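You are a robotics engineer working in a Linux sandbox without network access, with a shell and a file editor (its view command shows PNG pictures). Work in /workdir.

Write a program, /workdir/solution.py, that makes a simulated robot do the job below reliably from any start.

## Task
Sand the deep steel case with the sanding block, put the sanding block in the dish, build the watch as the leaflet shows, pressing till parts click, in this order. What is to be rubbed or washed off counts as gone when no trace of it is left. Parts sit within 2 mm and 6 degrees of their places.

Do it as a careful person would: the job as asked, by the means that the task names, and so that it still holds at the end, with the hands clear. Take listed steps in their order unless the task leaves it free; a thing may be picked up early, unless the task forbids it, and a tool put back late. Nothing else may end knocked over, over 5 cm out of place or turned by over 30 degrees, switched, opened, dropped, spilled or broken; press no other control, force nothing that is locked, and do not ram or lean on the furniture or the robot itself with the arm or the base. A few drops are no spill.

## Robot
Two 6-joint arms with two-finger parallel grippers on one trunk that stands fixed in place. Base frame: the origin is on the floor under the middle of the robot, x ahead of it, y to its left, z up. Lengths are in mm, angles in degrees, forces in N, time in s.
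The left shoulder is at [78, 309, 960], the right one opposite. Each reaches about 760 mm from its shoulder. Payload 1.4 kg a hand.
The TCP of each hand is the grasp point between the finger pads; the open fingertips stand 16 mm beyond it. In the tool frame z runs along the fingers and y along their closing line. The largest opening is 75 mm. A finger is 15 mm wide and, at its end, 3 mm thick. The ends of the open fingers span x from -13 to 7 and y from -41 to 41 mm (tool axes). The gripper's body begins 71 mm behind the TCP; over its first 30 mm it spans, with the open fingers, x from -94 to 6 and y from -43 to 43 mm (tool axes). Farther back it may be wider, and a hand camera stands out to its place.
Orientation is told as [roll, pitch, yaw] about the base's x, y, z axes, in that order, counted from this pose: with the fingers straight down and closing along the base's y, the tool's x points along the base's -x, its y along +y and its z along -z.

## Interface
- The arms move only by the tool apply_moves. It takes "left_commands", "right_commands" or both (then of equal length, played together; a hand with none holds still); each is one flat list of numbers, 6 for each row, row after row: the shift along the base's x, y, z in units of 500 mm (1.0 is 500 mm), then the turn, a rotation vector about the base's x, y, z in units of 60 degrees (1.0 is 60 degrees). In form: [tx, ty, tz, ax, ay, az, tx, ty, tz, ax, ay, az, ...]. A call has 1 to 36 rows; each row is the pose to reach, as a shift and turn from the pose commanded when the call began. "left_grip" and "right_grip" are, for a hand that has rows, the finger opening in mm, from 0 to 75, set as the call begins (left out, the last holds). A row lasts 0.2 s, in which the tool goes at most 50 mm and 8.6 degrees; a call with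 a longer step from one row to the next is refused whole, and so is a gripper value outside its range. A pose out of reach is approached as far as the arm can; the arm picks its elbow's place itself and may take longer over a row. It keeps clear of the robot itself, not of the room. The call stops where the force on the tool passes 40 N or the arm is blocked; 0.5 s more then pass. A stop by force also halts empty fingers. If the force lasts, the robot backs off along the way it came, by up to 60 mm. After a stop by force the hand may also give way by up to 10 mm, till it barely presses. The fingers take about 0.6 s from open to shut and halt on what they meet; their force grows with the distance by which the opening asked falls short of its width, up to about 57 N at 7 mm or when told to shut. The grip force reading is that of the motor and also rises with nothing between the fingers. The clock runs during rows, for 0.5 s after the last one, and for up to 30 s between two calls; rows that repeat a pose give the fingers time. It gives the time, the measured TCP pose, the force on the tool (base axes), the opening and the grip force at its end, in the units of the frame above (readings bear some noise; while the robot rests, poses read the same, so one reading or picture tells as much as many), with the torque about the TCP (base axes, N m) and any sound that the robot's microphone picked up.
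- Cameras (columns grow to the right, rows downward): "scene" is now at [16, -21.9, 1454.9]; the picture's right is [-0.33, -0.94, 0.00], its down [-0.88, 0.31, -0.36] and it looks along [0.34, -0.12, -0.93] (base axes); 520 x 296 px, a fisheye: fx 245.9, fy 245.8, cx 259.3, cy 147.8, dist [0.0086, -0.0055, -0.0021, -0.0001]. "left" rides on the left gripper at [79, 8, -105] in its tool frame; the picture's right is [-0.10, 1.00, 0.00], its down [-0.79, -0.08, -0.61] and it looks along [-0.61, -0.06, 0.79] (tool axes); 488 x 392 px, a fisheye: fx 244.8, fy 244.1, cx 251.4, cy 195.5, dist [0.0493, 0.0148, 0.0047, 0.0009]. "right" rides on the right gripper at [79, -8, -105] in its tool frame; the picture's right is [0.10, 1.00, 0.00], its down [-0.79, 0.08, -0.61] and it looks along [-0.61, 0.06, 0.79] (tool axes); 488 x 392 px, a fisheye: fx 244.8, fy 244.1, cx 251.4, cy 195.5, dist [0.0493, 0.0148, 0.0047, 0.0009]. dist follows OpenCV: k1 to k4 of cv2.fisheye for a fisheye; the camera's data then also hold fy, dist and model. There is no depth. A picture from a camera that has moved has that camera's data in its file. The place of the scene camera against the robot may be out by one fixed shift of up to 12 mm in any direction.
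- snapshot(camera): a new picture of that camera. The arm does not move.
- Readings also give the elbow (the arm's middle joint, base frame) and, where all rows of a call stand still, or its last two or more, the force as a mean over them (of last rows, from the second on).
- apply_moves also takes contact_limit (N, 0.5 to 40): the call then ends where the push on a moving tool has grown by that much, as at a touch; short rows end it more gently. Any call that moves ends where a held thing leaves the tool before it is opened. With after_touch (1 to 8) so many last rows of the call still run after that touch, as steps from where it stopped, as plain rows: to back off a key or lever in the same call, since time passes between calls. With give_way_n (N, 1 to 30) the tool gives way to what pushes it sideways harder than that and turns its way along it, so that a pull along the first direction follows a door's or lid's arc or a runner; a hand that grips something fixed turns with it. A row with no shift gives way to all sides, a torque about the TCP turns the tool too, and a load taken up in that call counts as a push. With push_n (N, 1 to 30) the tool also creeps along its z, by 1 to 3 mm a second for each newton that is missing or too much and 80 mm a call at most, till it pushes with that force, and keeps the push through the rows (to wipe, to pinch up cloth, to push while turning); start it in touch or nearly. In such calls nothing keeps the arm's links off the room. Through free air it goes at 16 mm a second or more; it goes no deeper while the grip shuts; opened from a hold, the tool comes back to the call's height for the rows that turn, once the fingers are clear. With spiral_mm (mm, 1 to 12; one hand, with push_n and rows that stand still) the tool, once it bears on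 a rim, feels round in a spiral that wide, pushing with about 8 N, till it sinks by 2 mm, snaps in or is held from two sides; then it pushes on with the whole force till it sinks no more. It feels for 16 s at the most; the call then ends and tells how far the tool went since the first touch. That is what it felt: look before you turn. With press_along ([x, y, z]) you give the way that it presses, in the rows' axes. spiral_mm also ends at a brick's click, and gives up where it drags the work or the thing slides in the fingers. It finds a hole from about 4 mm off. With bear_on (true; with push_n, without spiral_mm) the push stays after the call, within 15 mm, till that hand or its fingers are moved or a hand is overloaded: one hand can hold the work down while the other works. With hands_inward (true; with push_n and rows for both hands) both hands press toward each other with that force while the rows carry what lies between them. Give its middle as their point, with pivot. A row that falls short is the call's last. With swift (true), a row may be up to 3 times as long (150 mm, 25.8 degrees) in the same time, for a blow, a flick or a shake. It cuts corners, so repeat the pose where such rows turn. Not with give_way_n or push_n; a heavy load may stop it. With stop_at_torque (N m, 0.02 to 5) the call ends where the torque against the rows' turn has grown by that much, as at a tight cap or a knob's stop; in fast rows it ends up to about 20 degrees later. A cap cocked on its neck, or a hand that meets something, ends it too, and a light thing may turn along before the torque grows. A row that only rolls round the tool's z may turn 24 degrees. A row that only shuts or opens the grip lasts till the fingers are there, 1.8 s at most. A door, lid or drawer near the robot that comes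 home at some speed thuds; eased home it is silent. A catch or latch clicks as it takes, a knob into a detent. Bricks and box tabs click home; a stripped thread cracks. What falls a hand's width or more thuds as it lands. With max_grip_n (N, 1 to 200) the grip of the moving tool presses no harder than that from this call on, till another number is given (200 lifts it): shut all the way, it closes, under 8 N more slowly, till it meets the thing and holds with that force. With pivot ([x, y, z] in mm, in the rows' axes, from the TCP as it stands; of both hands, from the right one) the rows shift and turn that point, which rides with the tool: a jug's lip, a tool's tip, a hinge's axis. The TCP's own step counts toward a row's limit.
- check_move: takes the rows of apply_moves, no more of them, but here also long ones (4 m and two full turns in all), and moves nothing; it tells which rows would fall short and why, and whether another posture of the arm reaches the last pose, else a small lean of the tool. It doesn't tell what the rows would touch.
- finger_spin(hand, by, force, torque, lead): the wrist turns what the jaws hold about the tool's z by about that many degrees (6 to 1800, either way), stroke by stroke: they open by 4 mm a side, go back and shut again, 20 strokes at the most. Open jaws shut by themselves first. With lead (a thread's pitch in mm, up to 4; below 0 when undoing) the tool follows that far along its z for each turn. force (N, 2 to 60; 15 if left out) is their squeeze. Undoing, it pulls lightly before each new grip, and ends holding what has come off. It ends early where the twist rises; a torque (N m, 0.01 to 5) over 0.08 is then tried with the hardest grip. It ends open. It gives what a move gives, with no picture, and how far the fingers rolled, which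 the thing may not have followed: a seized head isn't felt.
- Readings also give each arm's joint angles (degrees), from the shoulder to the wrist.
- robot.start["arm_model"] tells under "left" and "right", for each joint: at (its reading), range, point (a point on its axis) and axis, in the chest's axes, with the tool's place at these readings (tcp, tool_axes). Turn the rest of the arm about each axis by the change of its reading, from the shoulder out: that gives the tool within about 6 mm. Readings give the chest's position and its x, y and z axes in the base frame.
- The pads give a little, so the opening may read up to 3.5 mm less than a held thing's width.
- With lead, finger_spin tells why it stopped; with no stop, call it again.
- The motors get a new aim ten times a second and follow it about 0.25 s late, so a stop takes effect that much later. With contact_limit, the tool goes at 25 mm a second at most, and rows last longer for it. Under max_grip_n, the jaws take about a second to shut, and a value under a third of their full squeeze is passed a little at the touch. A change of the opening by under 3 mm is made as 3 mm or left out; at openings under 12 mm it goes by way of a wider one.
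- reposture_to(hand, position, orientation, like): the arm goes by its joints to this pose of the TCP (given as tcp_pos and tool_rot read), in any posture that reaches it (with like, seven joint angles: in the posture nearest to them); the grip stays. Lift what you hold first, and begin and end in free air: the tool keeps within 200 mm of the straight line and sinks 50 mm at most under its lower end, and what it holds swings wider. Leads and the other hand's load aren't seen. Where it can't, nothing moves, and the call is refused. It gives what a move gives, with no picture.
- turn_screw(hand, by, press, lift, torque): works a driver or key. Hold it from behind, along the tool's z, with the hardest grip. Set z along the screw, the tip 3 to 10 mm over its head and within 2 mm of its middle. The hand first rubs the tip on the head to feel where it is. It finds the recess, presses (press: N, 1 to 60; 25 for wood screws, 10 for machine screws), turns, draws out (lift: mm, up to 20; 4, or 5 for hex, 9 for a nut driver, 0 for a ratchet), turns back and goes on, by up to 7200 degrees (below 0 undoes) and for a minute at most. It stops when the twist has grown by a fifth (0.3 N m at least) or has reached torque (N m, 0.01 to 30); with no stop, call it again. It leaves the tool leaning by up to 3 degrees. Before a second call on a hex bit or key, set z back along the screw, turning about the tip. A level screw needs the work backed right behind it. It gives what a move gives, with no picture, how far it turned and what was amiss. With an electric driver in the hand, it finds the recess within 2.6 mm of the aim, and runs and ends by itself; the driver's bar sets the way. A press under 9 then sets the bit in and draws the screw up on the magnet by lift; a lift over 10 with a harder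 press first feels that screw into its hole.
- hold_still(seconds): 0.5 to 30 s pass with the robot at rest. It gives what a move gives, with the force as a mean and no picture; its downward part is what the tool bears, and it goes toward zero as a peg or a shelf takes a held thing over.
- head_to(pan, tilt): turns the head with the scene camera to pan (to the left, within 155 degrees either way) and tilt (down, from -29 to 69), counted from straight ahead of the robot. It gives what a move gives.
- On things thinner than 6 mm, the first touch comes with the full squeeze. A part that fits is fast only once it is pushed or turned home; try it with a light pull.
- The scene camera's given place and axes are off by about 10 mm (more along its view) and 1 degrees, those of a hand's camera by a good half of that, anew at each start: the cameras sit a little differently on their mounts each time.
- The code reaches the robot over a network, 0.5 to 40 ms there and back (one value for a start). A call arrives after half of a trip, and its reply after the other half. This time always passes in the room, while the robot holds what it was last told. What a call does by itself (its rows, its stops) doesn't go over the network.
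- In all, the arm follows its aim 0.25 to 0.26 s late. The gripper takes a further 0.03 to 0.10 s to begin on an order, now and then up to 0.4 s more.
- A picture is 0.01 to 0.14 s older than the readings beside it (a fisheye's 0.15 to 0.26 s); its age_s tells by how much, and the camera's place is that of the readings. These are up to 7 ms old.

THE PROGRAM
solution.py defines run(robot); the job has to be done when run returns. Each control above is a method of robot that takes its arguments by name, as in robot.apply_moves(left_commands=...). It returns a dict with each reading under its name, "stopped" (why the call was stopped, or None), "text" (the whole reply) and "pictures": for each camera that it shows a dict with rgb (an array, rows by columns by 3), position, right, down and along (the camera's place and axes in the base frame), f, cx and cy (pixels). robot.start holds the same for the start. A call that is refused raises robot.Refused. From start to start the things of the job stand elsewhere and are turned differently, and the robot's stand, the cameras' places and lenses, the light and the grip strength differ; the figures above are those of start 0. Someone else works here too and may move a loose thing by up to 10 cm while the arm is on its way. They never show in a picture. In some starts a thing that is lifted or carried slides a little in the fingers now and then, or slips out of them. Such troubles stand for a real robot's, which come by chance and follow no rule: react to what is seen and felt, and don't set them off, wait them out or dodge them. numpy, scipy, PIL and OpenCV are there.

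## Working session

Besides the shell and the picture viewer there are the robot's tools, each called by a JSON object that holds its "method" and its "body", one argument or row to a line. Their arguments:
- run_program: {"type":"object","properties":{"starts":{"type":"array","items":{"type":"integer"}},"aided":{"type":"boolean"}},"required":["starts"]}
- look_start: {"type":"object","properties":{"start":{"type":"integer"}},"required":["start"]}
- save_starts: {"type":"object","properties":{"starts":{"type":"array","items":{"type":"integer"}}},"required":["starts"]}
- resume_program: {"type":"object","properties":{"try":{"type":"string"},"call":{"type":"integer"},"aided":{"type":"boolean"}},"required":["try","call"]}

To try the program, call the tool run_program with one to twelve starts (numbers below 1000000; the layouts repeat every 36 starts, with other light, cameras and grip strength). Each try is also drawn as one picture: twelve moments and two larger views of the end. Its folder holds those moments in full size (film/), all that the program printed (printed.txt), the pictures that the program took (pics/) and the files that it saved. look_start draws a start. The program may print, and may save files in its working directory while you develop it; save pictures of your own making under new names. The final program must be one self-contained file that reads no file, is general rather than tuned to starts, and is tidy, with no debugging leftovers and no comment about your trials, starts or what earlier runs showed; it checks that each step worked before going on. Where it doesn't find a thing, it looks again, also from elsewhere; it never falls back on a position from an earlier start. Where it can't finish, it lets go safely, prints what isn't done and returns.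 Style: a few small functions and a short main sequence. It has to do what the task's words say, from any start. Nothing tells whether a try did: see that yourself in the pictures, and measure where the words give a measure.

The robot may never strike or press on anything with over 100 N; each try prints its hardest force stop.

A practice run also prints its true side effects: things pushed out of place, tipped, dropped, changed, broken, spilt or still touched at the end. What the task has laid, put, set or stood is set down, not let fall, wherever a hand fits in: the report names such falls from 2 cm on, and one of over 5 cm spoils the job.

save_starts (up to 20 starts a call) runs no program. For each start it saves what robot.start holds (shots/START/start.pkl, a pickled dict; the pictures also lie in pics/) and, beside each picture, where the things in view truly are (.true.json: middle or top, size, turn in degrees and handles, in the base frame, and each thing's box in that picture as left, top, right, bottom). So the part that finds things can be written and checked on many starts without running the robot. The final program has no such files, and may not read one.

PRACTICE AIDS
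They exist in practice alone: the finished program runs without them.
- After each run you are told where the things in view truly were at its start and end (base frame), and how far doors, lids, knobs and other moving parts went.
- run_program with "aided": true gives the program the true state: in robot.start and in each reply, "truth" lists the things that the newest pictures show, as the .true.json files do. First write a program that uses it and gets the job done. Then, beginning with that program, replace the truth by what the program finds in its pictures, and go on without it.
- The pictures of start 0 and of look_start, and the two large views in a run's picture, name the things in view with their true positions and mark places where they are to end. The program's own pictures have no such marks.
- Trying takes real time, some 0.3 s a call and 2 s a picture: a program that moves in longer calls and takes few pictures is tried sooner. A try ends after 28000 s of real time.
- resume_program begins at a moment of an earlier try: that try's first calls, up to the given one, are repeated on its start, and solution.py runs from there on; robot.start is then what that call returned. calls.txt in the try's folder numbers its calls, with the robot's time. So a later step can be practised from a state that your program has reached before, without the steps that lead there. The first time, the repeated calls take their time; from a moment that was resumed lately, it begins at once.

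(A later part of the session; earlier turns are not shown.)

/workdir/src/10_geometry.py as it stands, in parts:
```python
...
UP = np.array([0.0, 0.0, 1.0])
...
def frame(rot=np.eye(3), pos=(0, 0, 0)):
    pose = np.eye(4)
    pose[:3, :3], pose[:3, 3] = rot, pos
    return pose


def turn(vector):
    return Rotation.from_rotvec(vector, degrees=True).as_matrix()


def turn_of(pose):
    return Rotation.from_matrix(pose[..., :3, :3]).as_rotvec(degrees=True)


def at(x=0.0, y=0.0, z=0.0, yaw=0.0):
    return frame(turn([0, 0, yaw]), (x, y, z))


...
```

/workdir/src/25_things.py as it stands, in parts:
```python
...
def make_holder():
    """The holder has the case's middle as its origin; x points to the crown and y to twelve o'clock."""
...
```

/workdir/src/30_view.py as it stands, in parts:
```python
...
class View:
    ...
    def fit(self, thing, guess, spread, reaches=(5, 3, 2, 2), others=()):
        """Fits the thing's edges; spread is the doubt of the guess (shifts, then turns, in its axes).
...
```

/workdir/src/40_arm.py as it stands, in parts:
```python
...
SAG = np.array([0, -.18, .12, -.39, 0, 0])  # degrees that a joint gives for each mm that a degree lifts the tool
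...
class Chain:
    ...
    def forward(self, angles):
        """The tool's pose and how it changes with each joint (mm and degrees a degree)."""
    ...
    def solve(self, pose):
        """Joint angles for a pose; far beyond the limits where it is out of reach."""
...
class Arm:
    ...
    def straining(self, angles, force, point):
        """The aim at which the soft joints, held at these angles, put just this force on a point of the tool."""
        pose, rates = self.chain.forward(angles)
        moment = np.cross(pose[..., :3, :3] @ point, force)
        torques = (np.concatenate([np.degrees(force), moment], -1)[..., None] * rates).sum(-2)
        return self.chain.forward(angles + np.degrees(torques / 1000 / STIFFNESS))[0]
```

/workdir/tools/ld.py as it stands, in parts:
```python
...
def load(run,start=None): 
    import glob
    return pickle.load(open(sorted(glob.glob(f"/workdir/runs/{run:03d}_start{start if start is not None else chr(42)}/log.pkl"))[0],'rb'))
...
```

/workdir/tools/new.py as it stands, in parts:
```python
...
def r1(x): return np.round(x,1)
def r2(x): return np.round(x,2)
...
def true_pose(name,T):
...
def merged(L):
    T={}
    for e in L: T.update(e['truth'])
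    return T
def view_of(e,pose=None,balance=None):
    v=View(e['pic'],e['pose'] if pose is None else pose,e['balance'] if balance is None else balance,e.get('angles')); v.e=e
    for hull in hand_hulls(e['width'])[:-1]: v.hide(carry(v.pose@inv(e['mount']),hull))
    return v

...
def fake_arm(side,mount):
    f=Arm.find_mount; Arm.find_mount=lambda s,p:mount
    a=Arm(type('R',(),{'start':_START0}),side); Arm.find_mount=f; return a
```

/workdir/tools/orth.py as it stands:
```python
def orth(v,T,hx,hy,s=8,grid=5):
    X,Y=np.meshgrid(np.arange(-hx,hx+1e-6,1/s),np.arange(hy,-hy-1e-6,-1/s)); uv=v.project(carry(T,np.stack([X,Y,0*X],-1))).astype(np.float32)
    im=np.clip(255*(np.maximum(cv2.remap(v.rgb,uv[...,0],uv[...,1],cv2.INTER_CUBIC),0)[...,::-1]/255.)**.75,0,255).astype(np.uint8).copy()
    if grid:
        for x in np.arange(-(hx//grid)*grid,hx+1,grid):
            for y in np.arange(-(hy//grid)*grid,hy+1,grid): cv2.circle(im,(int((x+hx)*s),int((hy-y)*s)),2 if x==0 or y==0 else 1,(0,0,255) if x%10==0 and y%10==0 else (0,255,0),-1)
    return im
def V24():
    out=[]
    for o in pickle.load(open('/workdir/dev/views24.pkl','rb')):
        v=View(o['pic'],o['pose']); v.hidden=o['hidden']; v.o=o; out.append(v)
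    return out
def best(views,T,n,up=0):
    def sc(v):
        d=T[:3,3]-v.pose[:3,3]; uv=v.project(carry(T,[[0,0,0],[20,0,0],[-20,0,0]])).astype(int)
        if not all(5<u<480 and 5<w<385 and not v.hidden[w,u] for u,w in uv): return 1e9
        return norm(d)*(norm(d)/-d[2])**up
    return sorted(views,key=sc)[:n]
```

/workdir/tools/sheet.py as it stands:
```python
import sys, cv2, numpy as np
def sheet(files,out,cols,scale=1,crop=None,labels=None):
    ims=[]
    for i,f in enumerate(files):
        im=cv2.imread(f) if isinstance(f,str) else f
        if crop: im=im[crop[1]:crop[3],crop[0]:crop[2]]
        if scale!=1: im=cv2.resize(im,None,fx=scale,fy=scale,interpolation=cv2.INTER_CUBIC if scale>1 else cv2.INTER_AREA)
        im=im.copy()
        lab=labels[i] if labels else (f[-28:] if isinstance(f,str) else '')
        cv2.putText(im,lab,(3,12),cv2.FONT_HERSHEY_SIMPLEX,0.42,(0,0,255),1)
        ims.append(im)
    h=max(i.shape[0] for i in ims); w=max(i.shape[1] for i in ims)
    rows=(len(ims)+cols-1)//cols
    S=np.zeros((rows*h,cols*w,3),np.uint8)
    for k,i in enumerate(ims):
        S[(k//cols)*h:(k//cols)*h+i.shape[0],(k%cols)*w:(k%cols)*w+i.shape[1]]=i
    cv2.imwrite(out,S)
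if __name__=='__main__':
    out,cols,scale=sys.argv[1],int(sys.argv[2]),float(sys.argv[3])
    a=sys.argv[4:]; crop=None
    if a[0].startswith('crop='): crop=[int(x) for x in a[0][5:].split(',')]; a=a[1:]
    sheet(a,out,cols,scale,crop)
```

```bash
cd /workdir; for s in 40 38 42 45; do echo == $s; grep -v "holder 0" runs/016_start$s/log.txt | cut -c1-150 | grep -v "File\|^  *[a-z_]*(\|\^\^\|Traceback" | head -42; done
```

```text
== 40
   6.6  ===== left -41.0 609.4
 118.8  arrive [-1.49  0.39 -3.11] [ 0.31  0.34 -0.1 ]
 123.2  arrive [ 0.04  0.18 -0.31] [-0.27  0.02 -0.05]
 124.4    down [ 0.67 -0.26 -1.61]
 125.6    down [ 0.37  0.06 -5.99]
 129.9  arrive [-1.08 -0.47  0.37] [-0.2   0.06 -0.14]
 132.3  touch [ 1.  -2.1 25.4] lean 31.0
 132.3  [-2.0, 1.7, 1.4]
 134.6  press 8 [0.9, -1.3, 8.1] [ 0.6 -1.  22.9] 60.6
 137.2  press 16 [0.1, -0.4, 16.1] [-1.8  0.5 19.8] 118.9
 139.8     TEXT ['stopped in row 8 (left hand): the arm was blocked (hand on something outside); the commanded pose is now the measured one'] [-6.3, 6
 139.8  press 22 [-6.3, 6.8, 0.1] [ 2.8 -3.1 25.4] 0.0
 140.8  free [-8.1, 6.3, 1.0] [ 2.5 -1.2 25.6]
 143.8  push_n [-12.1, 10.5, 19.9] [10.  -5.  20.9]
 146.7  push_n [-13.6, 10.1, 28.8] [ 9.7 -5.4 19.1]
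 149.0     TEXT ['stopped in row 9 (left hand): the arm was blocked (hand on something outside); the commanded pose is now the measured one'] [1.6, -0
 149.0  push_n [1.6, -0.7, 0.7] [ 7.5  0.4 27.7]
 166.9  ===== right 23.5 501.4
 300.3  arrive [-1.34  0.31 -0.2 ] [0.26 0.12 0.08]
 304.5  arrive [-0.24  0.38  0.22] [0.17 0.07 0.14]
 305.7    down [ 0.21  0.61 -2.45]
 306.8    down [-0.03  1.52 -5.08]
 311.1  arrive [-0.88 -0.34 -0.39] [0.08 0.1  0.05]
 313.6  touch [-1.6 -0.2 26.4] lean 8.0
 313.6  [3.9, 0.8, 3.2]
 315.3  press 8 [-2.2, -1.1, 7.0] [-1.3 -2.  24.9] 31.5
 317.2  press 16 [0.4, 0.0, 14.3] [-1.2 -2.7 23.1] 64.2
 319.0  press 22 [0.5, 1.9, 22.0] [-1.2 -3.6 21. ] 88.3
 320.5  press 27 [0.5, 1.8, 25.8] [-3.  -4.4 18.5] 107.2
 322.1     TEXT ['stopped in row 5 (right hand): the arm was blocked (hand on something outside); the commanded pose is now the measured one'] [-3.7, 
 322.1  press 32 [-3.7, -0.6, 2.4] [-2.9 -2.8 26.5] 0.0
 323.1  free [-4.4, -1.4, 2.5] [-1.8 -0.1 26.3]
 324.6  END cpu 5.32128658
== 38
  10.9  ===== left -33.1 549.1
 139.3  arrive [-0.64 -0.98  1.41] [-0.26 -0.07  0.01]
 143.5  arrive [ 0.51  0.22 -0.41] [-0.13  0.08 -0.08]
 144.7    down [ 0.23  0.32 -2.5 ]
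 145.8    down [-0.03  0.5  -6.57]
 149.9  arrive [-0.19 -0.11  0.3 ] [-0.44  0.43 -0.09]
 152.3  touch [-0.8 -0.6 25.7] lean 16.0
 152.3  [-2.7, 2.3, 2.5]
 154.3  press 8 [-2.8, 1.3, 8.2] [-1.3 -0.3 23.7] 43.5
 156.4  press 16 [-0.2, -0.1, 14.7] [-2.3  0.4 20.9] 86.1
 158.3  press 22 [0.0, 1.9, 21.3] [-3.7  0.6 18.6] 118.1
 160.1  press 27 [0.0, -1.0, 27.2] [-5.8  1.2 15.6] 142.6
 160.7     TEXT ['stopped in row 1 (left hand): the arm was blocked (hand on something outside); the commanded pose is now the measured one'] [-10.6, 
 160.7  press 32 [-10.6, 6.3, 1.6] [-1.  -0.1 25.8] 0.0
 161.7  free [-9.7, 6.8, 0.3] [ 1.  -1.2 25.9]
 164.6  push_n [-7.2, 5.4, 21.1] [ 1.8 -1.9 20. ]
 167.6  push_n [-5.0, 4.3, 29.5] [ 2.3 -2.5 18.3]
 170.5  push_n [-8.1, 5.9, 30.0] [ 2.5 -2.2 17.8]
    try: _run(Spy(robot))
    other.park(); b=arm.chain.bearing(holder.pose); say('=====',arm.side,r1(b),r1(norm(holder.pose[:2,3]-arm.chain.points[0,:2])))
    self.travel(pose)
    if not self.play([*path[1:], path[-1]], opening):
    reply = self.robot.apply_moves(**options)
    d = s.robot.apply_moves(**k); CLOCK[0] = d['clock']; s.last = d
Refused: row 1 steps farther than a row can; nothing moved

 173.1  END cpu 2.821100618
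== 42
  11.1  ===== left -29.0 411.7
 146.7  arrive [ 0.44  0.2  -0.71] [-0.09  0.   -0.21]
 150.6  arrive [-0.82  0.31 -0.15] [-0.    0.09 -0.22]
 151.8    down [-1.53  0.23 -3.69]
 153.0    down [-1.55  0.04 -5.89]
 157.0  arrive [ 0.17 -0.26  1.01] [-0.24 -0.21 -0.03]
 159.4  touch [-1.4  0.2 26.6] lean 8.0
 159.4  [-0.9, 1.3, 2.7]
 161.0  press 8 [-0.5, 0.3, 7.6] [-1.7  0.5 25.9] 22.8
 162.7  press 16 [0.6, -0.7, 15.3] [-2.2  0.7 24.7] 45.6
 164.2  press 22 [1.3, -1.5, 20.7] [-2.7  0.8 23.7] 62.9
 165.6  press 27 [-0.2, 0.0, 26.7] [-3.8  1.9 22.3] 76.1
 166.9  press 32 [-0.1, -0.4, 28.9] [-6.7  3.2 17.6] 85.7
 168.2  press 36 [2.2, -1.6, 35.3] [-7.1  2.6 17.1] 99.5
 170.6  free [-1.8, 1.9, 3.6] [-3.   0.4 26.3]
 173.6  push_n [-5.6, 3.4, 27.1] [-3.   0.  23.1]
 176.5  push_n [-6.4, 3.8, 29.8] [-2.8 -0.  22.6]
 179.4  push_n [-6.2, 4.0, 30.2] [-3.1  0.1 21.7]
    try: _run(Spy(robot))
    other.park(); b=arm.chain.bearing(holder.pose); say('=====',arm.side,r1(b),r1(norm(holder.pose[:2,3]-arm.chain.points[0,:2])))
    self.travel(pose)
    if not self.play([*path[1:], path[-1]], opening):
    reply = self.robot.apply_moves(**options)
    d = s.robot.apply_moves(**k); CLOCK[0] = d['clock']; s.last = d
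Refused: row 1 steps farther than a row can; nothing moved

 182.1  END cpu 2.685413031
== 45
  11.3  ===== left -31.4 480.0
 152.1  arrive [1.89 1.48 0.24] [-0.16 -0.18  0.12]
 156.2  arrive [-0.64  0.47 -1.19] [-0.05  0.25 -0.08]
 157.4    down [-0.21  1.64 -4.74]
 158.5    down [ 0.49  1.24 -6.35]
 162.8  arrive [-0.35  1.08 -1.28] [-0.09 -0.13 -0.02]
 165.1  touch [-0.9  2.8 26. ] lean 8.0
 165.1  [0.2, 0.6, 3.3]
 166.7  press 8 [-0.5, 0.0, 7.9] [-1.5  2.9 25.3] 28.5
 168.4  press 16 [-2.0, 2.3, 15.2] [-2.2  2.9 24.1] 57.1
 169.9  press 22 [-1.3, 0.4, 20.4] [-2.1  3.8 23.2] 79.0
 171.4  press 27 [-0.8, -0.2, 25.8] [-4.   4.7 21.4] 94.9
 173.0  press 32 [0.3, 0.2, 29.2] [-6.5  5.3 16.3] 108.5
 174.1     TEXT ['stopped in row 4 (left hand): the arm was blocked (hand on something outside); the commanded pose is now the measured one'] [-0.5, -
 174.1  press 36 [-0.5, -0.3, 2.1] [-6.5  4.6 26.3] 0.0
 175.1  free [-0.3, 0.4, 2.4] [-5.7  4.5 26.5]
 178.0  push_n [-6.4, 4.2, 24.3] [-5.3  4.4 23.2]
 180.9  push_n [-8.1, 3.9, 28.7] [-5.5  4.1 22.7]
 183.8  push_n [-7.6, 4.5, 31.0] [-5.3  3.9 22.5]
    try: _run(Spy(robot))
    other.park(); b=arm.chain.bearing(holder.pose); say('=====',arm.side,r1(b),r1(norm(holder.pose[:2,3]-arm.chain.points[0,:2])))
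    self.travel(pose)
    if not self.play([*path[1:], path[-1]], opening):
    reply = self.robot.apply_moves(**options)
    d = s.robot.apply_moves(**k); CLOCK[0] = d['clock']; s.last = d
Refused: row 1 steps farther than a row can; nothing moved

 186.5  END cpu 2.649659367
```

```bash
cd /workdir; cat tools/ld.py; cat > /tmp/a.py <<'E'
exec(open('/workdir/tools/new.py').read())
for st,side,ok,bad in ((53,'left',16,22),(53,'right',16,22),(40,'left',16,22),(40,'right',27,32),(38,'left',27,28.3),(42,'left',36,None),(45,'left',32,36)):
    L=[e for e in load(16,st) if e['side']==side]; e=L[-2]; a=fake_arm(side,e['mount']); q=e['angles']
    q=a.chain.solve(at(z=-18)@a.chain.forward(q)[0]); P0=a.chain.forward(q)[0]
    print(st,side,r1(q))
    for f in (ok,bad):
        if f is None: continue
        aim=a.straining(q,-f*UP,(5,0,16)); dq=a.chain.solve(aim)-q
        print('   ',f,r1(dq),'norm',r1(norm(dq)),'pos',r1(norm(aim[:3,3]-P0[:3,3])),'rot',r1(norm(turn_of(aim@inv(P0)))))
    if st in (53,40) and side=='left':
        for F in ((16,-8,-28.3),(17,-8.5,-30)):
            aim=a.straining(q,np.array(F),(5,0,16)); dq=a.chain.solve(aim)-q
            print('   ',F,r1(dq),'norm',r1(norm(dq)),'pos',r1(norm(aim[:3,3]-P0[:3,3])),'rot',r1(norm(turn_of(aim@inv(P0)))))
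print(a.chain.limits)
E
python3 /tmp/a.py; cat runs/016_start38/calls.txt | tail -12 | cut -c1-300
```

```text
import pickle,cv2,numpy as np,sys
sys.path.insert(0,'/workdir/tools'); sys.path.insert(0,'/workdir/dev')
from sheet import sheet
def load(run,start=None): 
    import glob
    return pickle.load(open(sorted(glob.glob(f"/workdir/runs/{run:03d}_start{start if start is not None else chr(42)}/log.pkl"))[0],'rb'))
def up(e): return np.ascontiguousarray(e['pic']['rgb'][::-1,::-1,::-1])
53 left [30.  69.1 44.5 39.3 91.5  6.4]
    16 [ 0.   6.5  3.7  6.7  0.1 -0.1] norm 10.1 pos 110.5 rot 17.0
    22 [ 0.   9.   5.1  9.3  0.1 -0.2] norm 13.9 pos 149.8 rot 23.3
    (16, -8, -28.3) [ -0.5   9.    2.8 -13.7   1.3   0. ] norm 16.7 pos 87.4 rot 2.5
    (17, -8.5, -30) [ -0.5   9.5   2.9 -14.6   1.3   0. ] norm 17.7 pos 92.4 rot 2.7
53 right [30.4 72.  38.5 42.4 92.7  3.9]
    16 [-0.   6.6  3.7  6.7 -0.4  0. ] norm 10.1 pos 111.3 rot 17.0
    22 [-0.   9.1  5.1  9.2 -0.6  0.1] norm 13.9 pos 150.9 rot 23.4
40 left [42.1 71.3 39.  38.7 94.7 13.8]
    16 [ 0.   6.8  3.9  8.4 -0.3 -0.2] norm 11.5 pos 122.6 rot 19.1
    22 [-0.   9.3  5.4 11.5 -0.4 -0.3] norm 15.8 pos 165.8 rot 26.3
    (16, -8, -28.3) [-2.1  9.7  3.6 -9.3  4.4 -0.5] norm 14.7 pos 111.7 rot 6.8
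    (17, -8.5, -30) [ -2.2  10.2   3.8 -10.    4.6  -0.6] norm 15.6 pos 118.2 rot 7.1
40 right [22.2 63.8 51.7 54.4 86.8  7.1]
    27 [ 0.   9.3  4.7 -0.5  2.5 -0.6] norm 10.7 pos 110.3 rot 13.7
    32 [-0.  11.   5.6 -0.6  2.9 -0.7] norm 12.7 pos 130.3 rot 16.3
38 left [34.  69.2 40.1 51.2 90.6  3.6]
    27 [ 0.  10.4  5.6  6.1  0.2 -0.1] norm 13.3 pos 147.7 rot 22.1
    28.3 [ 0.  10.9  5.9  6.4  0.2 -0.1] norm 13.9 pos 154.5 rot 23.2
42 left [29.2 43.8 89.4 38.2 90.4  3.4]
    36 [-0.  10.1  5.4 -2.1  0.3 -0. ] norm 11.7 pos 105.2 rot 13.5
45 left [31.  60.4 58.5 53.4 89.7  1.9]
    32 [-0.  10.5  5.3 -2.6  0.5 -0.1] norm 12.0 pos 117.0 rot 13.2
    36 [ 0.  11.8  5.9 -2.9  0.5 -0.1] norm 13.6 pos 131.4 rot 14.9
[[-148.  173.]
 [ -88.  118.]
 [   2.  175.]
 [ -88.   88.]
 [   2.  178.]
 [-118.  118.]]
62 154.3 s apply_moves
63 156.4 s apply_moves
64 158.3 s apply_moves
65 160.1 s apply_moves
66 160.7 s apply_moves
67 160.7 s snapshot
68 161.7 s apply_moves
69 164.6 s apply_moves
70 167.6 s apply_moves
71 170.5 s apply_moves
72 172.0 s apply_moves
73 173.1 s apply_moves
```

```bash
cd /workdir; cat > dev/m1.py <<'E'
exec(open('/workdir/tools/new.py').read())
holder,case=make_holder(); D=[]
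for st in (53,40,38,42,45):
    L=load(16,st); T=merged(L); H=true_pose('holder',T)
    for side in ('left','right'):
        E=[e for e in L if e['side']==side and e['fits']]
        if not E: continue
        a=fake_arm(side,E[0]['mount']); prev=None
        for e in E[:-1]:
            n,g,p,q,vp=max(e['fits'],key=lambda f:f[3])
            cam=H@inv(p)@vp   # true camera pose
            v=view_of(e,cam); p2,q2=v.fit(holder,H,(5,5,5,2,2,2),(3,2,2,2)); cam=H@inv(p2)@cam
            aimq=a.chain.solve(e['aim'])
            D.append(dict(st=st,side=side,q=e['angles'],aim=aimq,prev=prev,cam=cam,H=H,mount=e['mount'],quality=q2,tag=len([d for d in D if d['st']==st and d['side']==side])))
            prev=e['angles']
pickle.dump(D,open('dev/m1.pkl','wb'))
for d in D[:21]: print(d['tag'],r2(d['quality']),r1(d['q']),r2(d['aim']-d['q']))
E
python3 dev/m1.py
```

```text
0 0.97 [32.8 49.1 58.7 46.5 96.1 13.5] [ 0.14  0.19 -0.01 -0.13  0.04 -0.16]
1 0.95 [ 28.3  51.   61.3  57.1  71.  -51. ] [-0.21 -0.    0.24 -0.03 -0.34 -0.45]
2 0.86 [ 28.4  43.7  84.3  29.   69.3 -33.6] [-0.01 -0.24 -0.16 -0.13 -0.09  0.18]
3 0.73 [ 19.1  53.8  57.4  58.6  58.8 -63.3] [-0.17  0.57 -0.79  0.47 -0.18 -0.24]
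4 0.83 [ 27.4  72.3  22.5  81.1  67.7 -69. ] [ 0.09 -2.29  4.45 -2.63  0.11 -0.03]
5 0.97 [ 28.9  41.5  73.4  45.2 106.8  37.5] [ 0.12 -0.91  0.91 -0.52  0.3   0.41]
6 0.96 [ 25.5  53.5  59.7  56.   62.1 -61.8] [ 0.03  0.11  0.45 -0.42 -0.11 -0.16]
7 0.9 [ 29.5  61.7  41.8  71.2  67.3 -69. ] [ 0.21  0.26 -0.2   0.33  0.35 -0.24]
8 0.96 [26.  30.  88.4 39.7 85.1 -7.8] [-0.19 -0.35  0.07  0.05  0.25  0.27]
9 0.95 [32.8 51.  60.8 43.5 91.3  4.7] [ 0.24  0.1   0.38 -0.28  0.25  0.02]
10 0.85 [32.6 37.1 98.9  9.5 93.   5.9] [ 0.01 -0.37  0.39 -0.57  0.21  0.13]
11 0.97 [26.9 58.3 48.2 53.9 93.2 10.8] [-0.18  0.53 -1.02  0.83 -0.    0.01]
12 0.92 [ 25.6  48.3  61.1  60.7  72.4 -50.3] [-0.15 -0.21 -0.31  0.3  -0.28 -0.43]
13 0.91 [ 36.   36.5  96.   23.3 109.8  35. ] [ 0.03 -0.37  0.28 -0.28  0.01 -0.01]
14 0.91 [26.6 46.7 72.1 40.1 90.7  4.1] [-0.07  0.21 -0.29  0.17 -0.12  0.13]
15 0.92 [29.7 65.2 44.2 42.5 92.   6.1] [ 0.21  0.16  0.13 -0.16  0.41  0.22]
16 0.91 [29.7 65.8 44.8 41.  91.2  5.9] [ 0.22  0.27  0.42 -0.29  0.48  0.3 ]
17 0.85 [30.1 67.5 44.5 40.6 91.5  6.3] [ 0.13 -0.11  0.54 -0.36  0.19  0.11]
18 0.91 [29.8 67.  42.  43.2 91.2  6.3] [ 0.03 -0.32  1.67 -1.17  0.14  0.01]
19 0.84 [30.  67.5 44.4 40.9 91.5  6.4] [ 0.15  0.3  -0.35  0.14  0.15  0.11]
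20 0.89 [29.8 67.7 40.9 44.  91.3  6.3] [ 0.07 -0.76  2.2  -1.52  0.1   0.04]
```

```bash
cd /workdir; cat > dev/m2.py <<'E'
exec(open('/workdir/tools/new.py').read())
from scipy.optimize import least_squares
D=[d for d in pickle.load(open('dev/m1.pkl','rb')) if d['quality']>.7]
keys=sorted({(d['st'],d['side']) for d in D}); arms={s:fake_arm(s,np.eye(4)) for s in ('left','right')}
G={k:[d for d in D if (d['st'],d['side'])==k] for k in keys}
for k,g in G.items():
    a=arms[k[1]]; q=np.array([d['q'] for d in g]); P,R=a.chain.forward(q)
    prev=np.array([d['q'] if d['prev'] is None else d['prev'] for d in g])
    G[k]=dict(a=a,q=q,P=P,R=R,cam=np.array([d['cam'] for d in g]),H=g[0]['H'],mount=g[0]['mount'],dirn=np.sign(q-prev)*(abs(q-prev)>.3),lag=np.array([d['aim']-d['q'] for d in g]),tag=[d['tag'] for d in g])
def lever(g,com):
    r=g['P'][:,:3,:3]@com   # mm a degree that the point is lifted
    return g['R'][:,2,:]+np.radians(np.cross(g['R'][:,3:,:].transpose(0,2,1),r[:,None,:])[...,2])
def run(name,n,model,x0=None,mountfree=False,show=False):
    m=15 if mountfree else 9
    def res(x,raw=False):
        out=[]
        for i,k in enumerate(keys):
            g=G[k]; e=x[n+m*i:n+m*i+m]
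            P=g['a'].chain.forward(g['q']+e[:6]+model(x[:n],g))[0]; P[:,:3,3]+=e[6:9]
            M=g['mount']@frame(turn(e[12:15]),e[9:12]) if mountfree else g['mount']
            gap=inv(g['H'])@P@M@inv(g['cam'])@g['H']; r=np.c_[gap[:,:3,3],turn_of(gap)]
            out.append(r if raw else np.r_[(r*[1,1,1,3,3,3]).ravel(),e[:9]/[5,5,5,5,5,5,30,30,30],e[9:]/np.array([1,1,1,.3,.3,.3])[:m-9]])
        return out if raw else np.r_[np.concatenate(out),x[:n]*.01]
    s=least_squares(res,np.r_[np.zeros(n) if x0 is None else x0,np.zeros(m*len(keys))],loss='soft_l1')
    R=res(s.x,True); print(name,'rms',r2(np.vstack(R).std(0)),'par',r2(s.x[:n]))
    if show:
        for i,k in enumerate(keys): print('   ',k,r1(s.x[n+m*i:n+m*i+m]),r2(R[i].std(0)))
    return s,R
if __name__=='__main__':
    run('now',0,lambda x,g:SAG*g['R'][:,2,:],show=True)
    run('sag',6,lambda x,g:x*g['R'][:,2,:])
    run('sag+com',9,lambda x,g:x[:6]*lever(g,x[6:9]*100),[0,-.2,.1,-.4,-.4,-.4,-.4,0,-1])
    run('+dir',15,lambda x,g:x[:6]*lever(g,x[6:9]*100)+x[9:15]*g['dirn'],[0,-.2,.1,-.4,-.4,-.4,-.4,0,-1]+[0]*6)
    run('+sign',21,lambda x,g:x[:6]*lever(g,x[6:9]*100)+x[9:15]*g['dirn']+x[15:21]*np.tanh(lever(g,x[6:9]*100)*5),[0,-.2,.1,-.4,-.4,-.4,-.4,0,-1]+[0]*12,show=True)
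E
time python3 dev/m2.py
```

```text
now rms [1.46 1.35 1.14 0.46 0.92 0.47] par []
    (38, 'left') [  0.1  -2.4  -0.3   5.4   1.    3.7  14.8   2.6 -14.5] [1.07 1.28 1.35 0.48 0.95 0.38]
    (40, 'left') [ -0.2  -3.1  -0.5   2.5  -0.7  -5.9   2.5  -0.2 -20.3] [1.55 1.21 1.07 0.42 1.07 0.56]
    (40, 'right') [ 1.1 -2.2 -0.2  3.4  3.9 -2.7  7.5  4.8 -7.8] [1.44 1.67 1.32 0.7  0.9  0.49]
    (42, 'left') [-0.9 -1.7  0.6  0.8  0.2  1.7 -0.8 -3.  -1.6] [1.81 1.39 1.24 0.45 0.9  0.45]
    (45, 'left') [-0.2 -2.1  0.4  0.5  1.   3.7 -2.2 -1.  -4.8] [0.85 0.83 1.17 0.33 0.74 0.34]
    (53, 'left') [  0.4  -3.2  -0.4  -0.9   1.1  -1.3  -9.1   2.  -15.1] [1.56 1.56 0.78 0.24 0.99 0.24]
    (53, 'right') [ -0.5  -2.5  -1.8  -0.9  -0.8   0.5 -19.1  -1.2 -18.2] [1.59 1.34 0.91 0.41 0.82 0.66]
sag rms [1.35 1.32 1.17 0.45 0.84 0.46] par [ 0.   -0.04 -0.19  0.22  0.13  1.01]
sag+com rms [1.29 1.33 1.17 0.44 0.83 0.47] par [ 0.   -0.05 -0.02  0.02  0.12  0.1  -0.34  0.74  0.88]
+dir rms [1.26 1.17 1.26 0.42 0.79 0.46] par [ 0.   -0.11  0.19 -0.17 -0.03  0.03  2.19  1.66 -1.97 -0.09 -0.02  0.01 -0.03 -0.01 -0.03]
+sign rms [1.22 1.11 1.17 0.43 0.81 0.46] par [ 0.   -0.14  0.18 -0.07 -0.05  0.09  2.08  0.66  1.53 -0.09 -0.02  0.01 -0.01  0.01 -0.03  0.    1.31 -0.11 -0.14  0.05  0.03]
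    (38, 'left') [-0.   0.3 -0.2  4.7  1.   3.6 13.   2.6 -6.9] [0.9  1.11 1.1  0.44 0.78 0.34]
    (40, 'left') [ -0.4  -0.2  -0.8   2.2  -0.8  -6.1  -0.5  -0.3 -12.6] [1.15 1.13 1.04 0.4  0.91 0.55]
    (40, 'right') [ 1.1 -0.2  0.1  3.2  3.9 -2.7  8.   4.4 -5. ] [1.52 1.22 1.04 0.61 0.9  0.46]
    (42, 'left') [-1.   0.1  1.4  0.1  0.3  1.6  0.8 -4.8  2.3] [1.42 1.01 1.35 0.41 0.76 0.46]
    (45, 'left') [ 0.1  0.1  0.3  0.3  1.   4.  -1.2  1.2 -1.9] [0.82 0.94 1.17 0.29 0.7  0.34]
    (53, 'left') [  0.1  -0.1  -0.7  -1.3   0.9  -1.5 -12.6   0.9  -6.7] [1.12 1.04 1.3  0.24 0.83 0.21]
    (53, 'right') [ -0.3   0.1  -1.7  -1.3  -0.7   0.6 -19.3  -3.  -11.7] [1.38 1.28 1.1  0.49 0.71 0.67]
real	1m2.536s
user	1m22.100s
sys	0m0.093s
```

```bash
cd /workdir; cat > /tmp/a.py <<'E'
__name__='x'; exec(open('/workdir/dev/m2.py').read())
s,R=run('now',0,lambda x,g:SAG*g['R'][:,2,:])
for i in (4,3):
    g=G[keys[i]]; print(keys[i])
    for j in range(len(g['q'])): print(g['tag'][j],r1(g['q'][j]),'d',r1(g['q'][j]-g['q'][j-1]),'lean',r1(-np.degrees(np.arcsin(g['P'][j][2,0]))),'res',r1(R[i][j]))
E
python3 /tmp/a.py
```

```text
now rms [1.46 1.35 1.14 0.46 0.92 0.47] par []
(45, 'left')
0 [31.  55.5 43.2 75.6 91.  12.6] d [  0.1  -3.6 -13.6  19.3   1.3  10.7] lean 5.7 res [-0.6  0.8 -0.5 -0.4 -0.5 -0.2]
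1 [ 41.4  25.2  97.3  47.6 108.2  57.7] d [ 10.4 -30.4  54.1 -28.   17.2  45.1] lean 20.6 res [ 0.5  0.5 -0.9 -0.1  0.9 -0.1]
2 [13.1 38.8 92.  54.  77.2 66.3] d [-28.3  13.6  -5.2   6.4 -30.9   8.6] lean -13.6 res [ 0.6 -0.2 -1.7  0.1 -0.3  0.2]
3 [ 47.7  46.4  78.3  61.4 105.8 -74.5] d [  34.5    7.6  -13.7    7.4   28.5 -140.8] lean -16.8 res [ 0.1 -1.2  1.  -0.1 -0.4 -0.1]
4 [ 46.3  42.   84.1  57.  118.1  92.1] d [ -1.4  -4.3   5.7  -4.4  12.4 166.6] lean 28.2 res [-0.7  0.1  1.  -0.1  1.6 -0.2]
5 [ 35.7  35.7  90.5  52.8  73.1 -87.2] d [ -10.6   -6.3    6.5   -4.2  -45.  -179.3] lean 16.9 res [ 0.2 -0.3  1.  -0.  -0.5  0.2]
6 [15.5 55.5 60.1 79.4 76.6 35.9] d [-20.2  19.8 -30.4  26.7   3.4 123.2] lean -20.0 res [ 1.6 -0.6 -1.3 -0.7 -1.2  0. ]
7 [ 43.1  53.2  58.4  80.5 124.1 106.5] d [27.6 -2.3 -1.7  1.1 47.5 70.5] lean 35.8 res [-2.1  1.   2.3 -0.2  1.3 -0.6]
8 [34.1 34.6 98.4 27.8 88.2 -6.3] d [  -9.   -18.7   40.   -52.8  -35.9 -112.7] lean 19.3 res [-0.5  0.7  0.   0.4  1.1  0.6]
9 [ 43.2  28.7 100.8  41.1 112.1  62.2] d [ 9.1 -5.8  2.4 13.4 23.9 68.4] lean 23.8 res [-2.5  0.8  2.3  0.9 -1.   1.2]
10 [ 33.1  43.6  72.6  60.3  82.1 -63. ] d [ -10.1   14.8  -28.3   19.2  -30.  -125.2] lean 8.7 res [ 0.1  1.4  1.9  0.1 -0.8  0.1]
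11 [19.9 35.5 90.  56.2 85.8 69.9] d [-13.2  -8.1  17.5  -4.1   3.8 132.9] lean -4.5 res [ 0.8  1.1 -0.7  0.  -0.1  0.2]
12 [29.7 57.2 54.2 67.7 97.2 80.5] d [  9.8  21.7 -35.9  11.5  11.4  10.6] lean 7.3 res [-0.1  1.7 -1.8  0.4 -1.  -0.1]
13 [19.1 41.7 86.4 53.8 88.4 43.4] d [-10.6 -15.5  32.3 -13.9  -8.9 -37.1] lean -2.5 res [-0.2  0.5  1.1 -0.5  0.5 -0.2]
14 [28.6 41.7 67.3 70.9 89.   0.4] d [  9.5   0.  -19.1  17.1   0.6 -43. ] lean 0.1 res [-0.5 -0.6 -0.1 -0.3  0.  -0.1]
15 [30.9 57.5 55.7 58.8 89.6  1.9] d [  2.3  15.8 -11.6 -12.1   0.6   1.5] lean 8.0 res [ 0.3 -0.6 -0.3 -0.1  0.1 -0. ]
16 [30.7 58.  56.7 57.3 89.1  1.4] d [-0.2  0.5  1.  -1.5 -0.5 -0.4] lean 8.0 res [-0.2 -0.6 -1.6  0.1  0.4 -0. ]
17 [30.8 59.2 56.7 56.3 89.7  1.9] d [ 0.1  1.2 -0.  -1.   0.6  0.5] lean 7.9 res [ 0.4 -0.8  0.1  0.   0.4 -0. ]
18 [30.6 58.5 55.3 58.2 89.2  1.6] d [-0.2 -0.6 -1.4  1.9 -0.4 -0.3] lean 8.0 res [ 0.2 -0.4 -0.1 -0.   0.2 -0. ]
19 [31.  59.4 56.1 57.  89.5  1.9] d [ 0.4  0.9  0.9 -1.2  0.3  0.3] lean 7.4 res [ 0.2 -1.  -0.2 -0.   0.3  0. ]
20 [30.8 58.3 55.8 58.1 89.2  1.8] d [-0.2 -1.1 -0.4  1.1 -0.3 -0.1] lean 7.8 res [ 0.3 -0.4 -0.1 -0.1  0.2  0. ]
21 [31.  59.1 56.8 56.4 89.7  1.9] d [ 0.1  0.8  1.  -1.7  0.4  0.1] lean 7.7 res [ 0.2 -0.8  0.1 -0.   0.3  0. ]
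(42, 'left')
0 [28.9 35.4 78.5 60.7 90.9 11.5] d [-0.3 -6.5 -9.6 19.4  0.5  8.1] lean 5.4 res [ 0.1 -1.4 -0.1 -0.8 -0.6 -0.3]
1 [ 27.   23.4 105.8  34.1  84.9 -18. ] d [ -1.9 -12.   27.3 -26.6  -6.  -29.5] lean 17.4 res [ 0.7  0.6 -0.5  0.1 -0.1  0.3]
2 [ 18.9  29.  103.2  40.2  96.1  41.4] d [-8.1  5.6 -2.7  6.1 11.3 59.4] lean 9.8 res [-0.4  1.9 -0.4  0.   0.   0.2]
3 [  3.8   7.  132.7  23.5  55.2 -64.7] d [ -15.1  -22.    29.5  -16.7  -40.9 -106.1] lean 38.1 res [-1.1  1.4 -0.3  0.   0.3 -0.3]
4 [ 17.3  22.3 112.4  31.4  84.7 -21.4] d [ 13.6  15.3 -20.2   7.9  29.4  43.3] lean 14.8 res [-1.1  0.4 -0.9  0.2  0.2 -0. ]
5 [  19.3   44.5   84.4   60.8   54.5 -109.1] d [  1.9  22.2 -28.1  29.4 -30.2 -87.7] lean 36.6 res [ 2.5 -0.9  4.6 -0.  -3.1 -0.4]
6 [ 20.9 -17.7 153.    8.5  76.3 -22.3] d [  1.6 -62.2  68.6 -52.3  21.9  86.8] lean 38.2 res [-7.7  4.3  2.5  1.3  1.9  1.8]
7 [ 50.   14.9 122.9  40.1 126.9  84. ] d [ 29.2  32.6 -30.1  31.6  50.5 106.3] lean 36.9 res [ 0.5 -1.  -0.1 -0.9  0.  -0.8]
8 [ 33.9  19.9 120.1  34.5 102.9  67.6] d [-16.1   5.1  -2.8  -5.6 -24.  -16.4] lean 14.0 res [ 0.6 -0.  -0.7 -0.5  0.8 -0. ]
9 [ 47.6  51.1  59.4  83.  102.5 -42.5] d [  13.6   31.2  -60.7   48.5   -0.5 -110.1] lean -18.3 res [ 0.1 -1.   1.9 -0.5 -1.2 -0.2]
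10 [ 34.8  14.6 115.2  47.1 114.7  82.4] d [-12.8 -36.5  55.8 -36.   12.3 124.9] lean 24.9 res [-0.5  0.9  0.  -0.7  0.5 -0.2]
11 [31.6 31.3 89.2 50.8 95.3 30.8] d [ -3.3  16.6 -26.    3.7 -19.5 -51.6] lean 10.2 res [ 0.6  0.9  0.1 -0.4  0.   0.1]
12 [ 33.8  17.4 115.5  23.9  91.8   2.8] d [  2.3 -13.9  26.3 -26.8  -3.5 -28. ] lean 23.2 res [-1.  -0.2  0.7  0.2  0.7  0.2]
13 [ 53.6  38.5  91.3  60.2 104.5 -55.5] d [ 19.8  21.1 -24.3  36.2  12.7 -58.3] lean -17.5 res [ 1.1 -3.  -1.2 -0.6 -0.9 -0.2]
14 [ 39.3   3.3 131.3  23.  104.4  30.5] d [-14.3 -35.2  40.  -37.2  -0.1  86. ] lean 26.4 res [ 1.   0.2 -0.3 -0.2 -0.4  0.1]
15 [29.4 39.9 88.2 42.6 90.8  3.7] d [ -9.9  36.5 -43.   19.6 -13.6 -26.8] lean 9.3 res [ 0.5  1.3 -0.  -0.1  0.2  0.2]
16 [28.6 40.7 88.4 41.7 89.9  2.8] d [-0.7  0.9  0.2 -1.  -1.  -0.9] lean 9.2 res [-0.2 -0.3 -0.1 -0.   0.3  0.1]
17 [29.2 42.1 88.4 40.9 90.3  3.2] d [ 0.6  1.3 -0.  -0.7  0.4  0.4] lean 8.6 res [-0.2 -0.5  0.1  0.   0.3  0. ]
18 [28.9 41.3 87.4 42.5 90.1  3. ] d [-0.3 -0.7 -1.   1.5 -0.2 -0.2] lean 8.8 res [-0.4 -0.5  0.1 -0.   0.2 -0. ]
19 [29.3 42.1 88.2 41.4 90.4  3.2] d [ 0.5  0.7  0.8 -1.1  0.3  0.3] lean 8.3 res [-0.  -0.4  0.1  0.   0.2  0.1]
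20 [28.8 41.3 87.7 42.4 90.1  3.1] d [-0.5 -0.7 -0.6  1.  -0.3 -0.1] lean 8.6 res [ 0.1  0.3 -0.   0.   0.2  0.1]
21 [29.2 41.9 88.2 41.3 90.4  3.4] d [ 0.4  0.6  0.5 -1.1  0.3  0.3] lean 8.6 res [-0.3 -0.6  0.   0.   0.2  0.1]
```

```bash
cd /workdir; cat > dev/m3.py <<'E'
__name__='x'; exec(open('/workdir/dev/m2.py').read())
# linearised: residual r = r0 + Jq*(dq) + shift + mount terms
def lin(g):
    def r(dq,sh=np.zeros(3),m=np.zeros(6)):
        P=g['a'].chain.forward(g['q']+dq)[0]; P[:,:3,3]+=sh
        gap=inv(g['H'])@P@g['mount']@frame(turn(m[3:]),m[:3])@inv(g['cam'])@g['H']; return np.c_[gap[:,:3,3],turn_of(gap)]
    e0=g['e0']; r0=r(e0[:6],e0[6:]); 
    g['r0']=r0; g['Jq']=np.stack([(r(e0[:6]+.01*u,e0[6:])-r0)*100 for u in np.eye(6)],-1); g['Js']=np.stack([(r(e0[:6],e0[6:]+.01*u)-r0)*100 for u in np.eye(3)],-1)
    g['Jm']=np.stack([(r(e0[:6],e0[6:],.01*u)-r0)*100 for u in np.eye(6)],-1)
W=np.array([1,1,1,3,3,3])
def solve(name,own,shared=lambda g:[],mount=False,show=False):
    cols=[];A=[];b=[];n=len(shared(G[keys[0]])); m=9+len(own(G[keys[0]]))+6*mount
    for i,k in enumerate(keys):
        g=G[k]; N=len(g['q']); M=np.zeros((N,6,n+m*len(keys)))
        for c,(j,f) in enumerate(shared(g)): M[:,:,c]=g['Jq'][:,:,j]*f[:,None]
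        M[:,:,n+m*i:n+m*i+m]=np.concatenate([g['Jq'],g['Js']]+[(g['Jq'][:,:,j]*f[:,None])[...,None] for j,f in own(g)]+[g['Jm']]*mount,-1)
        A.append(M); b.append(g['r0'])
    A=np.vstack(A); b=np.vstack(b); w=np.ones(len(b))
    for it in range(6):
        Aw=(A*W[None,:,None]*w[:,None,None]).reshape(-1,A.shape[-1]); bw=(b*W*w[:,None]).ravel()
        x=-np.linalg.solve(Aw.T@Aw+1e-3*np.eye(A.shape[-1]),Aw.T@bw); r=b+A@x; w=1/np.sqrt(1+((r*W)**2).mean(1)/2)
    print(name,'rms',r2(r.std(0)),'mad',r2(1.48*np.median(abs(r),0)),'shared',r2(x[:n]))
    if show:
        for i,k in enumerate(keys): print('  ',k,r2(x[n+m*i+9:n+m*i+m]))
    return x,r
s,R=run('now',0,lambda x,g:SAG*g['R'][:,2,:])
for i,k in enumerate(keys): G[k]['e0']=s.x[9*i:9*i+9]; lin(G[k])
no=lambda g:[]; sc=lambda g:[(j,(g['q'][:,j]-[30,40,80,50,90,0][j])/57.3) for j in range(6)]
sag=lambda g:[(j,g['R'][:,2,j]) for j in range(1,6)]
com=lambda g:sag(g)+[(j,lever(g,u*100)-g['R'][:,2,j]) for j in (3,4,5) for u in np.eye(3)[[0,2]]]
dr=lambda g:[(j,g['dirn'][:,j]) for j in range(6)]
dd=lambda g:[(j,np.diff(g['q'][:,j],prepend=g['q'][0,j])/57.3) for j in range(6)]
lag=lambda g:[(j,g['lag'][:,j].clip(-5,5)) for j in range(6)]
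solve('base',no); solve('sag',no,sag); solve('com',no,com); solve('mount',no,com,True,True); solve('dir',no,lambda g:com(g)+dr(g)); solve('dd',no,lambda g:com(g)+dd(g)); solve('lag',no,lambda g:com(g)+lag(g))
solve('shared scale',no,lambda g:com(g)+sc(g)); solve('own scale',sc,com,False,True); solve('own dir',dr,com,False,True)
E
time python3 dev/m3.py
```

```text
now rms [1.46 1.35 1.14 0.46 0.92 0.47] par []
base rms [1.42 1.38 1.22 0.45 0.85 0.47] mad [1.04 1.24 1.02 0.35 0.64 0.29] shared []
sag rms [1.39 1.35 1.2  0.45 0.83 0.47] mad [1.05 1.26 0.89 0.35 0.6  0.3 ] shared [ 0.02 -0.3   0.33  0.18  0.69]Traceback (most recent call last):
  File "/workdir/dev/m3.py", line 34, in <module>
    solve('base',no); solve('sag',no,sag); solve('com',no,com); solve('mount',no,com,True,True); solve('dir',no,lambda g:com(g)+dr(g)); solve('dd',no,lambda g:com(g)+dd(g)); solve('lag',no,lambda g:com(g)+lag(g))
                                           ~~~~~^^^^^^^^^^^^^^
  File "/workdir/dev/m3.py", line 12, in solve
    cols=[];A=[];b=[];n=len(shared(G[keys[0]])); m=9+len(own(G[keys[0]]))+6*mount
                            ~~~~~~^^^^^^^^^^^^
  File "/workdir/dev/m3.py", line 30, in <lambda>
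    com=lambda g:sag(g)+[(j,lever(g,u*100)-g['R'][:,2,j]) for j in (3,4,5) for u in np.eye(3)[[0,2]]]
                            ~~~~~~~~~~~~~~^~~~~~~~~~~~~~
ValueError: operands could not be broadcast together with shapes (22,6) (22,) 

real	0m5.500s
user	0m7.630s
sys	0m0.052s
```

```bash
cd /workdir; sed -i 's/lever(g,u\*100)-g/lever(g,u*100)[:,j]-g/' dev/m3.py; python3 dev/m3.py
```

```text
now rms [1.46 1.35 1.14 0.46 0.92 0.47] par []
base rms [1.42 1.38 1.22 0.45 0.85 0.47] mad [1.04 1.24 1.02 0.35 0.64 0.29] shared []
sag rms [1.39 1.35 1.2  0.45 0.83 0.47] mad [1.05 1.26 0.89 0.35 0.6  0.3 ] shared [ 0.02 -0.3   0.33  0.18  0.69]
com rms [1.37 1.4  1.2  0.43 0.8  0.47] mad [0.83 1.24 0.94 0.36 0.58 0.28] shared [ 0.02 -0.35 -4.26  0.47  0.56  2.01 11.17 -0.24 -0.51 -0.03 -0.1 ]
mount rms [1.28 1.19 1.19 0.39 0.67 0.47] mad [0.92 0.97 0.91 0.31 0.39 0.3 ] shared [-0.03 -0.18 -2.65  3.53  0.13  1.4   6.91 -1.38 -5.74  0.42 -0.01]
   (38, 'left') [ 0.34 -3.87 -0.3  -1.05 -0.32 -0.53]
   (40, 'left') [ 0.54  1.08 -2.8  -1.02 -0.19 -0.66]
   (40, 'right') [ 0.04 -2.31 -2.42 -1.25 -0.09  0.33]
   (42, 'left') [-0.11 -1.15 -0.97 -0.67  0.05 -0.02]
   (45, 'left') [-0.11 -0.68 -0.78 -0.5   0.1  -0.11]
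   (53, 'left') [ 0.62  6.54 -4.92 -0.88 -0.64 -0.35]
   (53, 'right') [ 0.18  6.39 -4.54 -0.64  0.22 -0.11]
dir rms [1.34 1.28 1.2  0.42 0.8  0.46] mad [0.84 1.12 0.89 0.34 0.57 0.25] shared [ 0.04 -0.41 -3.88 -0.07  0.44  1.87 10.38 -0.04  0.27  0.16 -0.07 -0.09  0.    0.    0.   -0.03 -0.02]
dd rms [1.4  1.27 1.21 0.43 0.79 0.45] mad [0.74 1.26 0.98 0.34 0.56 0.25] shared [ 0.08 -0.54 -4.13  0.61  0.47  2.01 11.22 -0.39 -0.92 -0.22 -0.09 -0.7   0.16  0.07  0.04 -0.18  0.01]
lag rms [1.28 1.14 1.2  0.42 0.8  0.45] mad [0.93 1.02 0.84 0.35 0.55 0.25] shared [ 0.03 -0.4  -3.27 -0.69  0.61  1.6   8.95  0.24  1.25  0.23 -0.09 -0.66 -0.02 -0.05 -0.21  0.   -0.13]
shared scale rms [1.44 1.25 1.2  0.43 0.79 0.46] mad [0.76 1.05 0.88 0.34 0.55 0.31] shared [ 0.15 -0.59 -3.47  2.21  0.54  1.72  9.43 -1.08 -2.63 -0.25 -0.11 -1.06  0.28  0.18  0.36 -1.79 -0.08]
own scale rms [1.25 1.18 1.19 0.4  0.74 0.44] mad [0.86 0.97 1.07 0.36 0.52 0.27] shared [ 0.12 -0.49 -1.81  4.22 -0.3   0.89  4.68 -1.94 -4.92 -1.77 -0.09]
   (38, 'left') [-1.85 -0.16  0.6   1.19 -3.22  0.14]
   (40, 'left') [-1.86  0.54  0.8   1.21 -3.48 -0.7 ]
   (40, 'right') [-0.98  0.06  0.43  1.22 -2.84  0.05]
   (42, 'left') [-0.12  0.91 -0.03  0.88 -3.71 -0.1 ]
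   (45, 'left') [-0.55  0.08 -0.07  0.72 -3.6   0.07]
   (53, 'left') [-2.29  0.8   1.33  1.77 -3.94 -0.42]
   (53, 'right') [-2.04  0.63  0.44  0.53 -4.03 -0.6 ]
own dir rms [1.29 1.24 1.23 0.4  0.79 0.46] mad [0.82 1.19 1.01 0.34 0.57 0.26] shared [ 0.06 -0.47 -3.65  1.72  0.26  1.77  9.92 -0.82 -2.74 -0.44 -0.08]
   (38, 'left') [-0.07  0.03  0.06 -0.03  0.06  0.09]
   (40, 'left') [-0.05  0.03  0.03  0.05  0.01 -0.  ]
   (40, 'right') [-0.06  0.01 -0.01  0.03  0.19 -0.03]
   (42, 'left') [-0.1   0.03  0.    0.03 -0.04  0.04]
   (45, 'left') [-0.08 -0.   -0.04 -0.03 -0.05  0.01]
   (53, 'left') [-0.17 -0.01  0.01  0.05 -0.17 -0.25]
   (53, 'right') [-0.11 -0.01 -0.06 -0.15 -0.2  -0.17]
```

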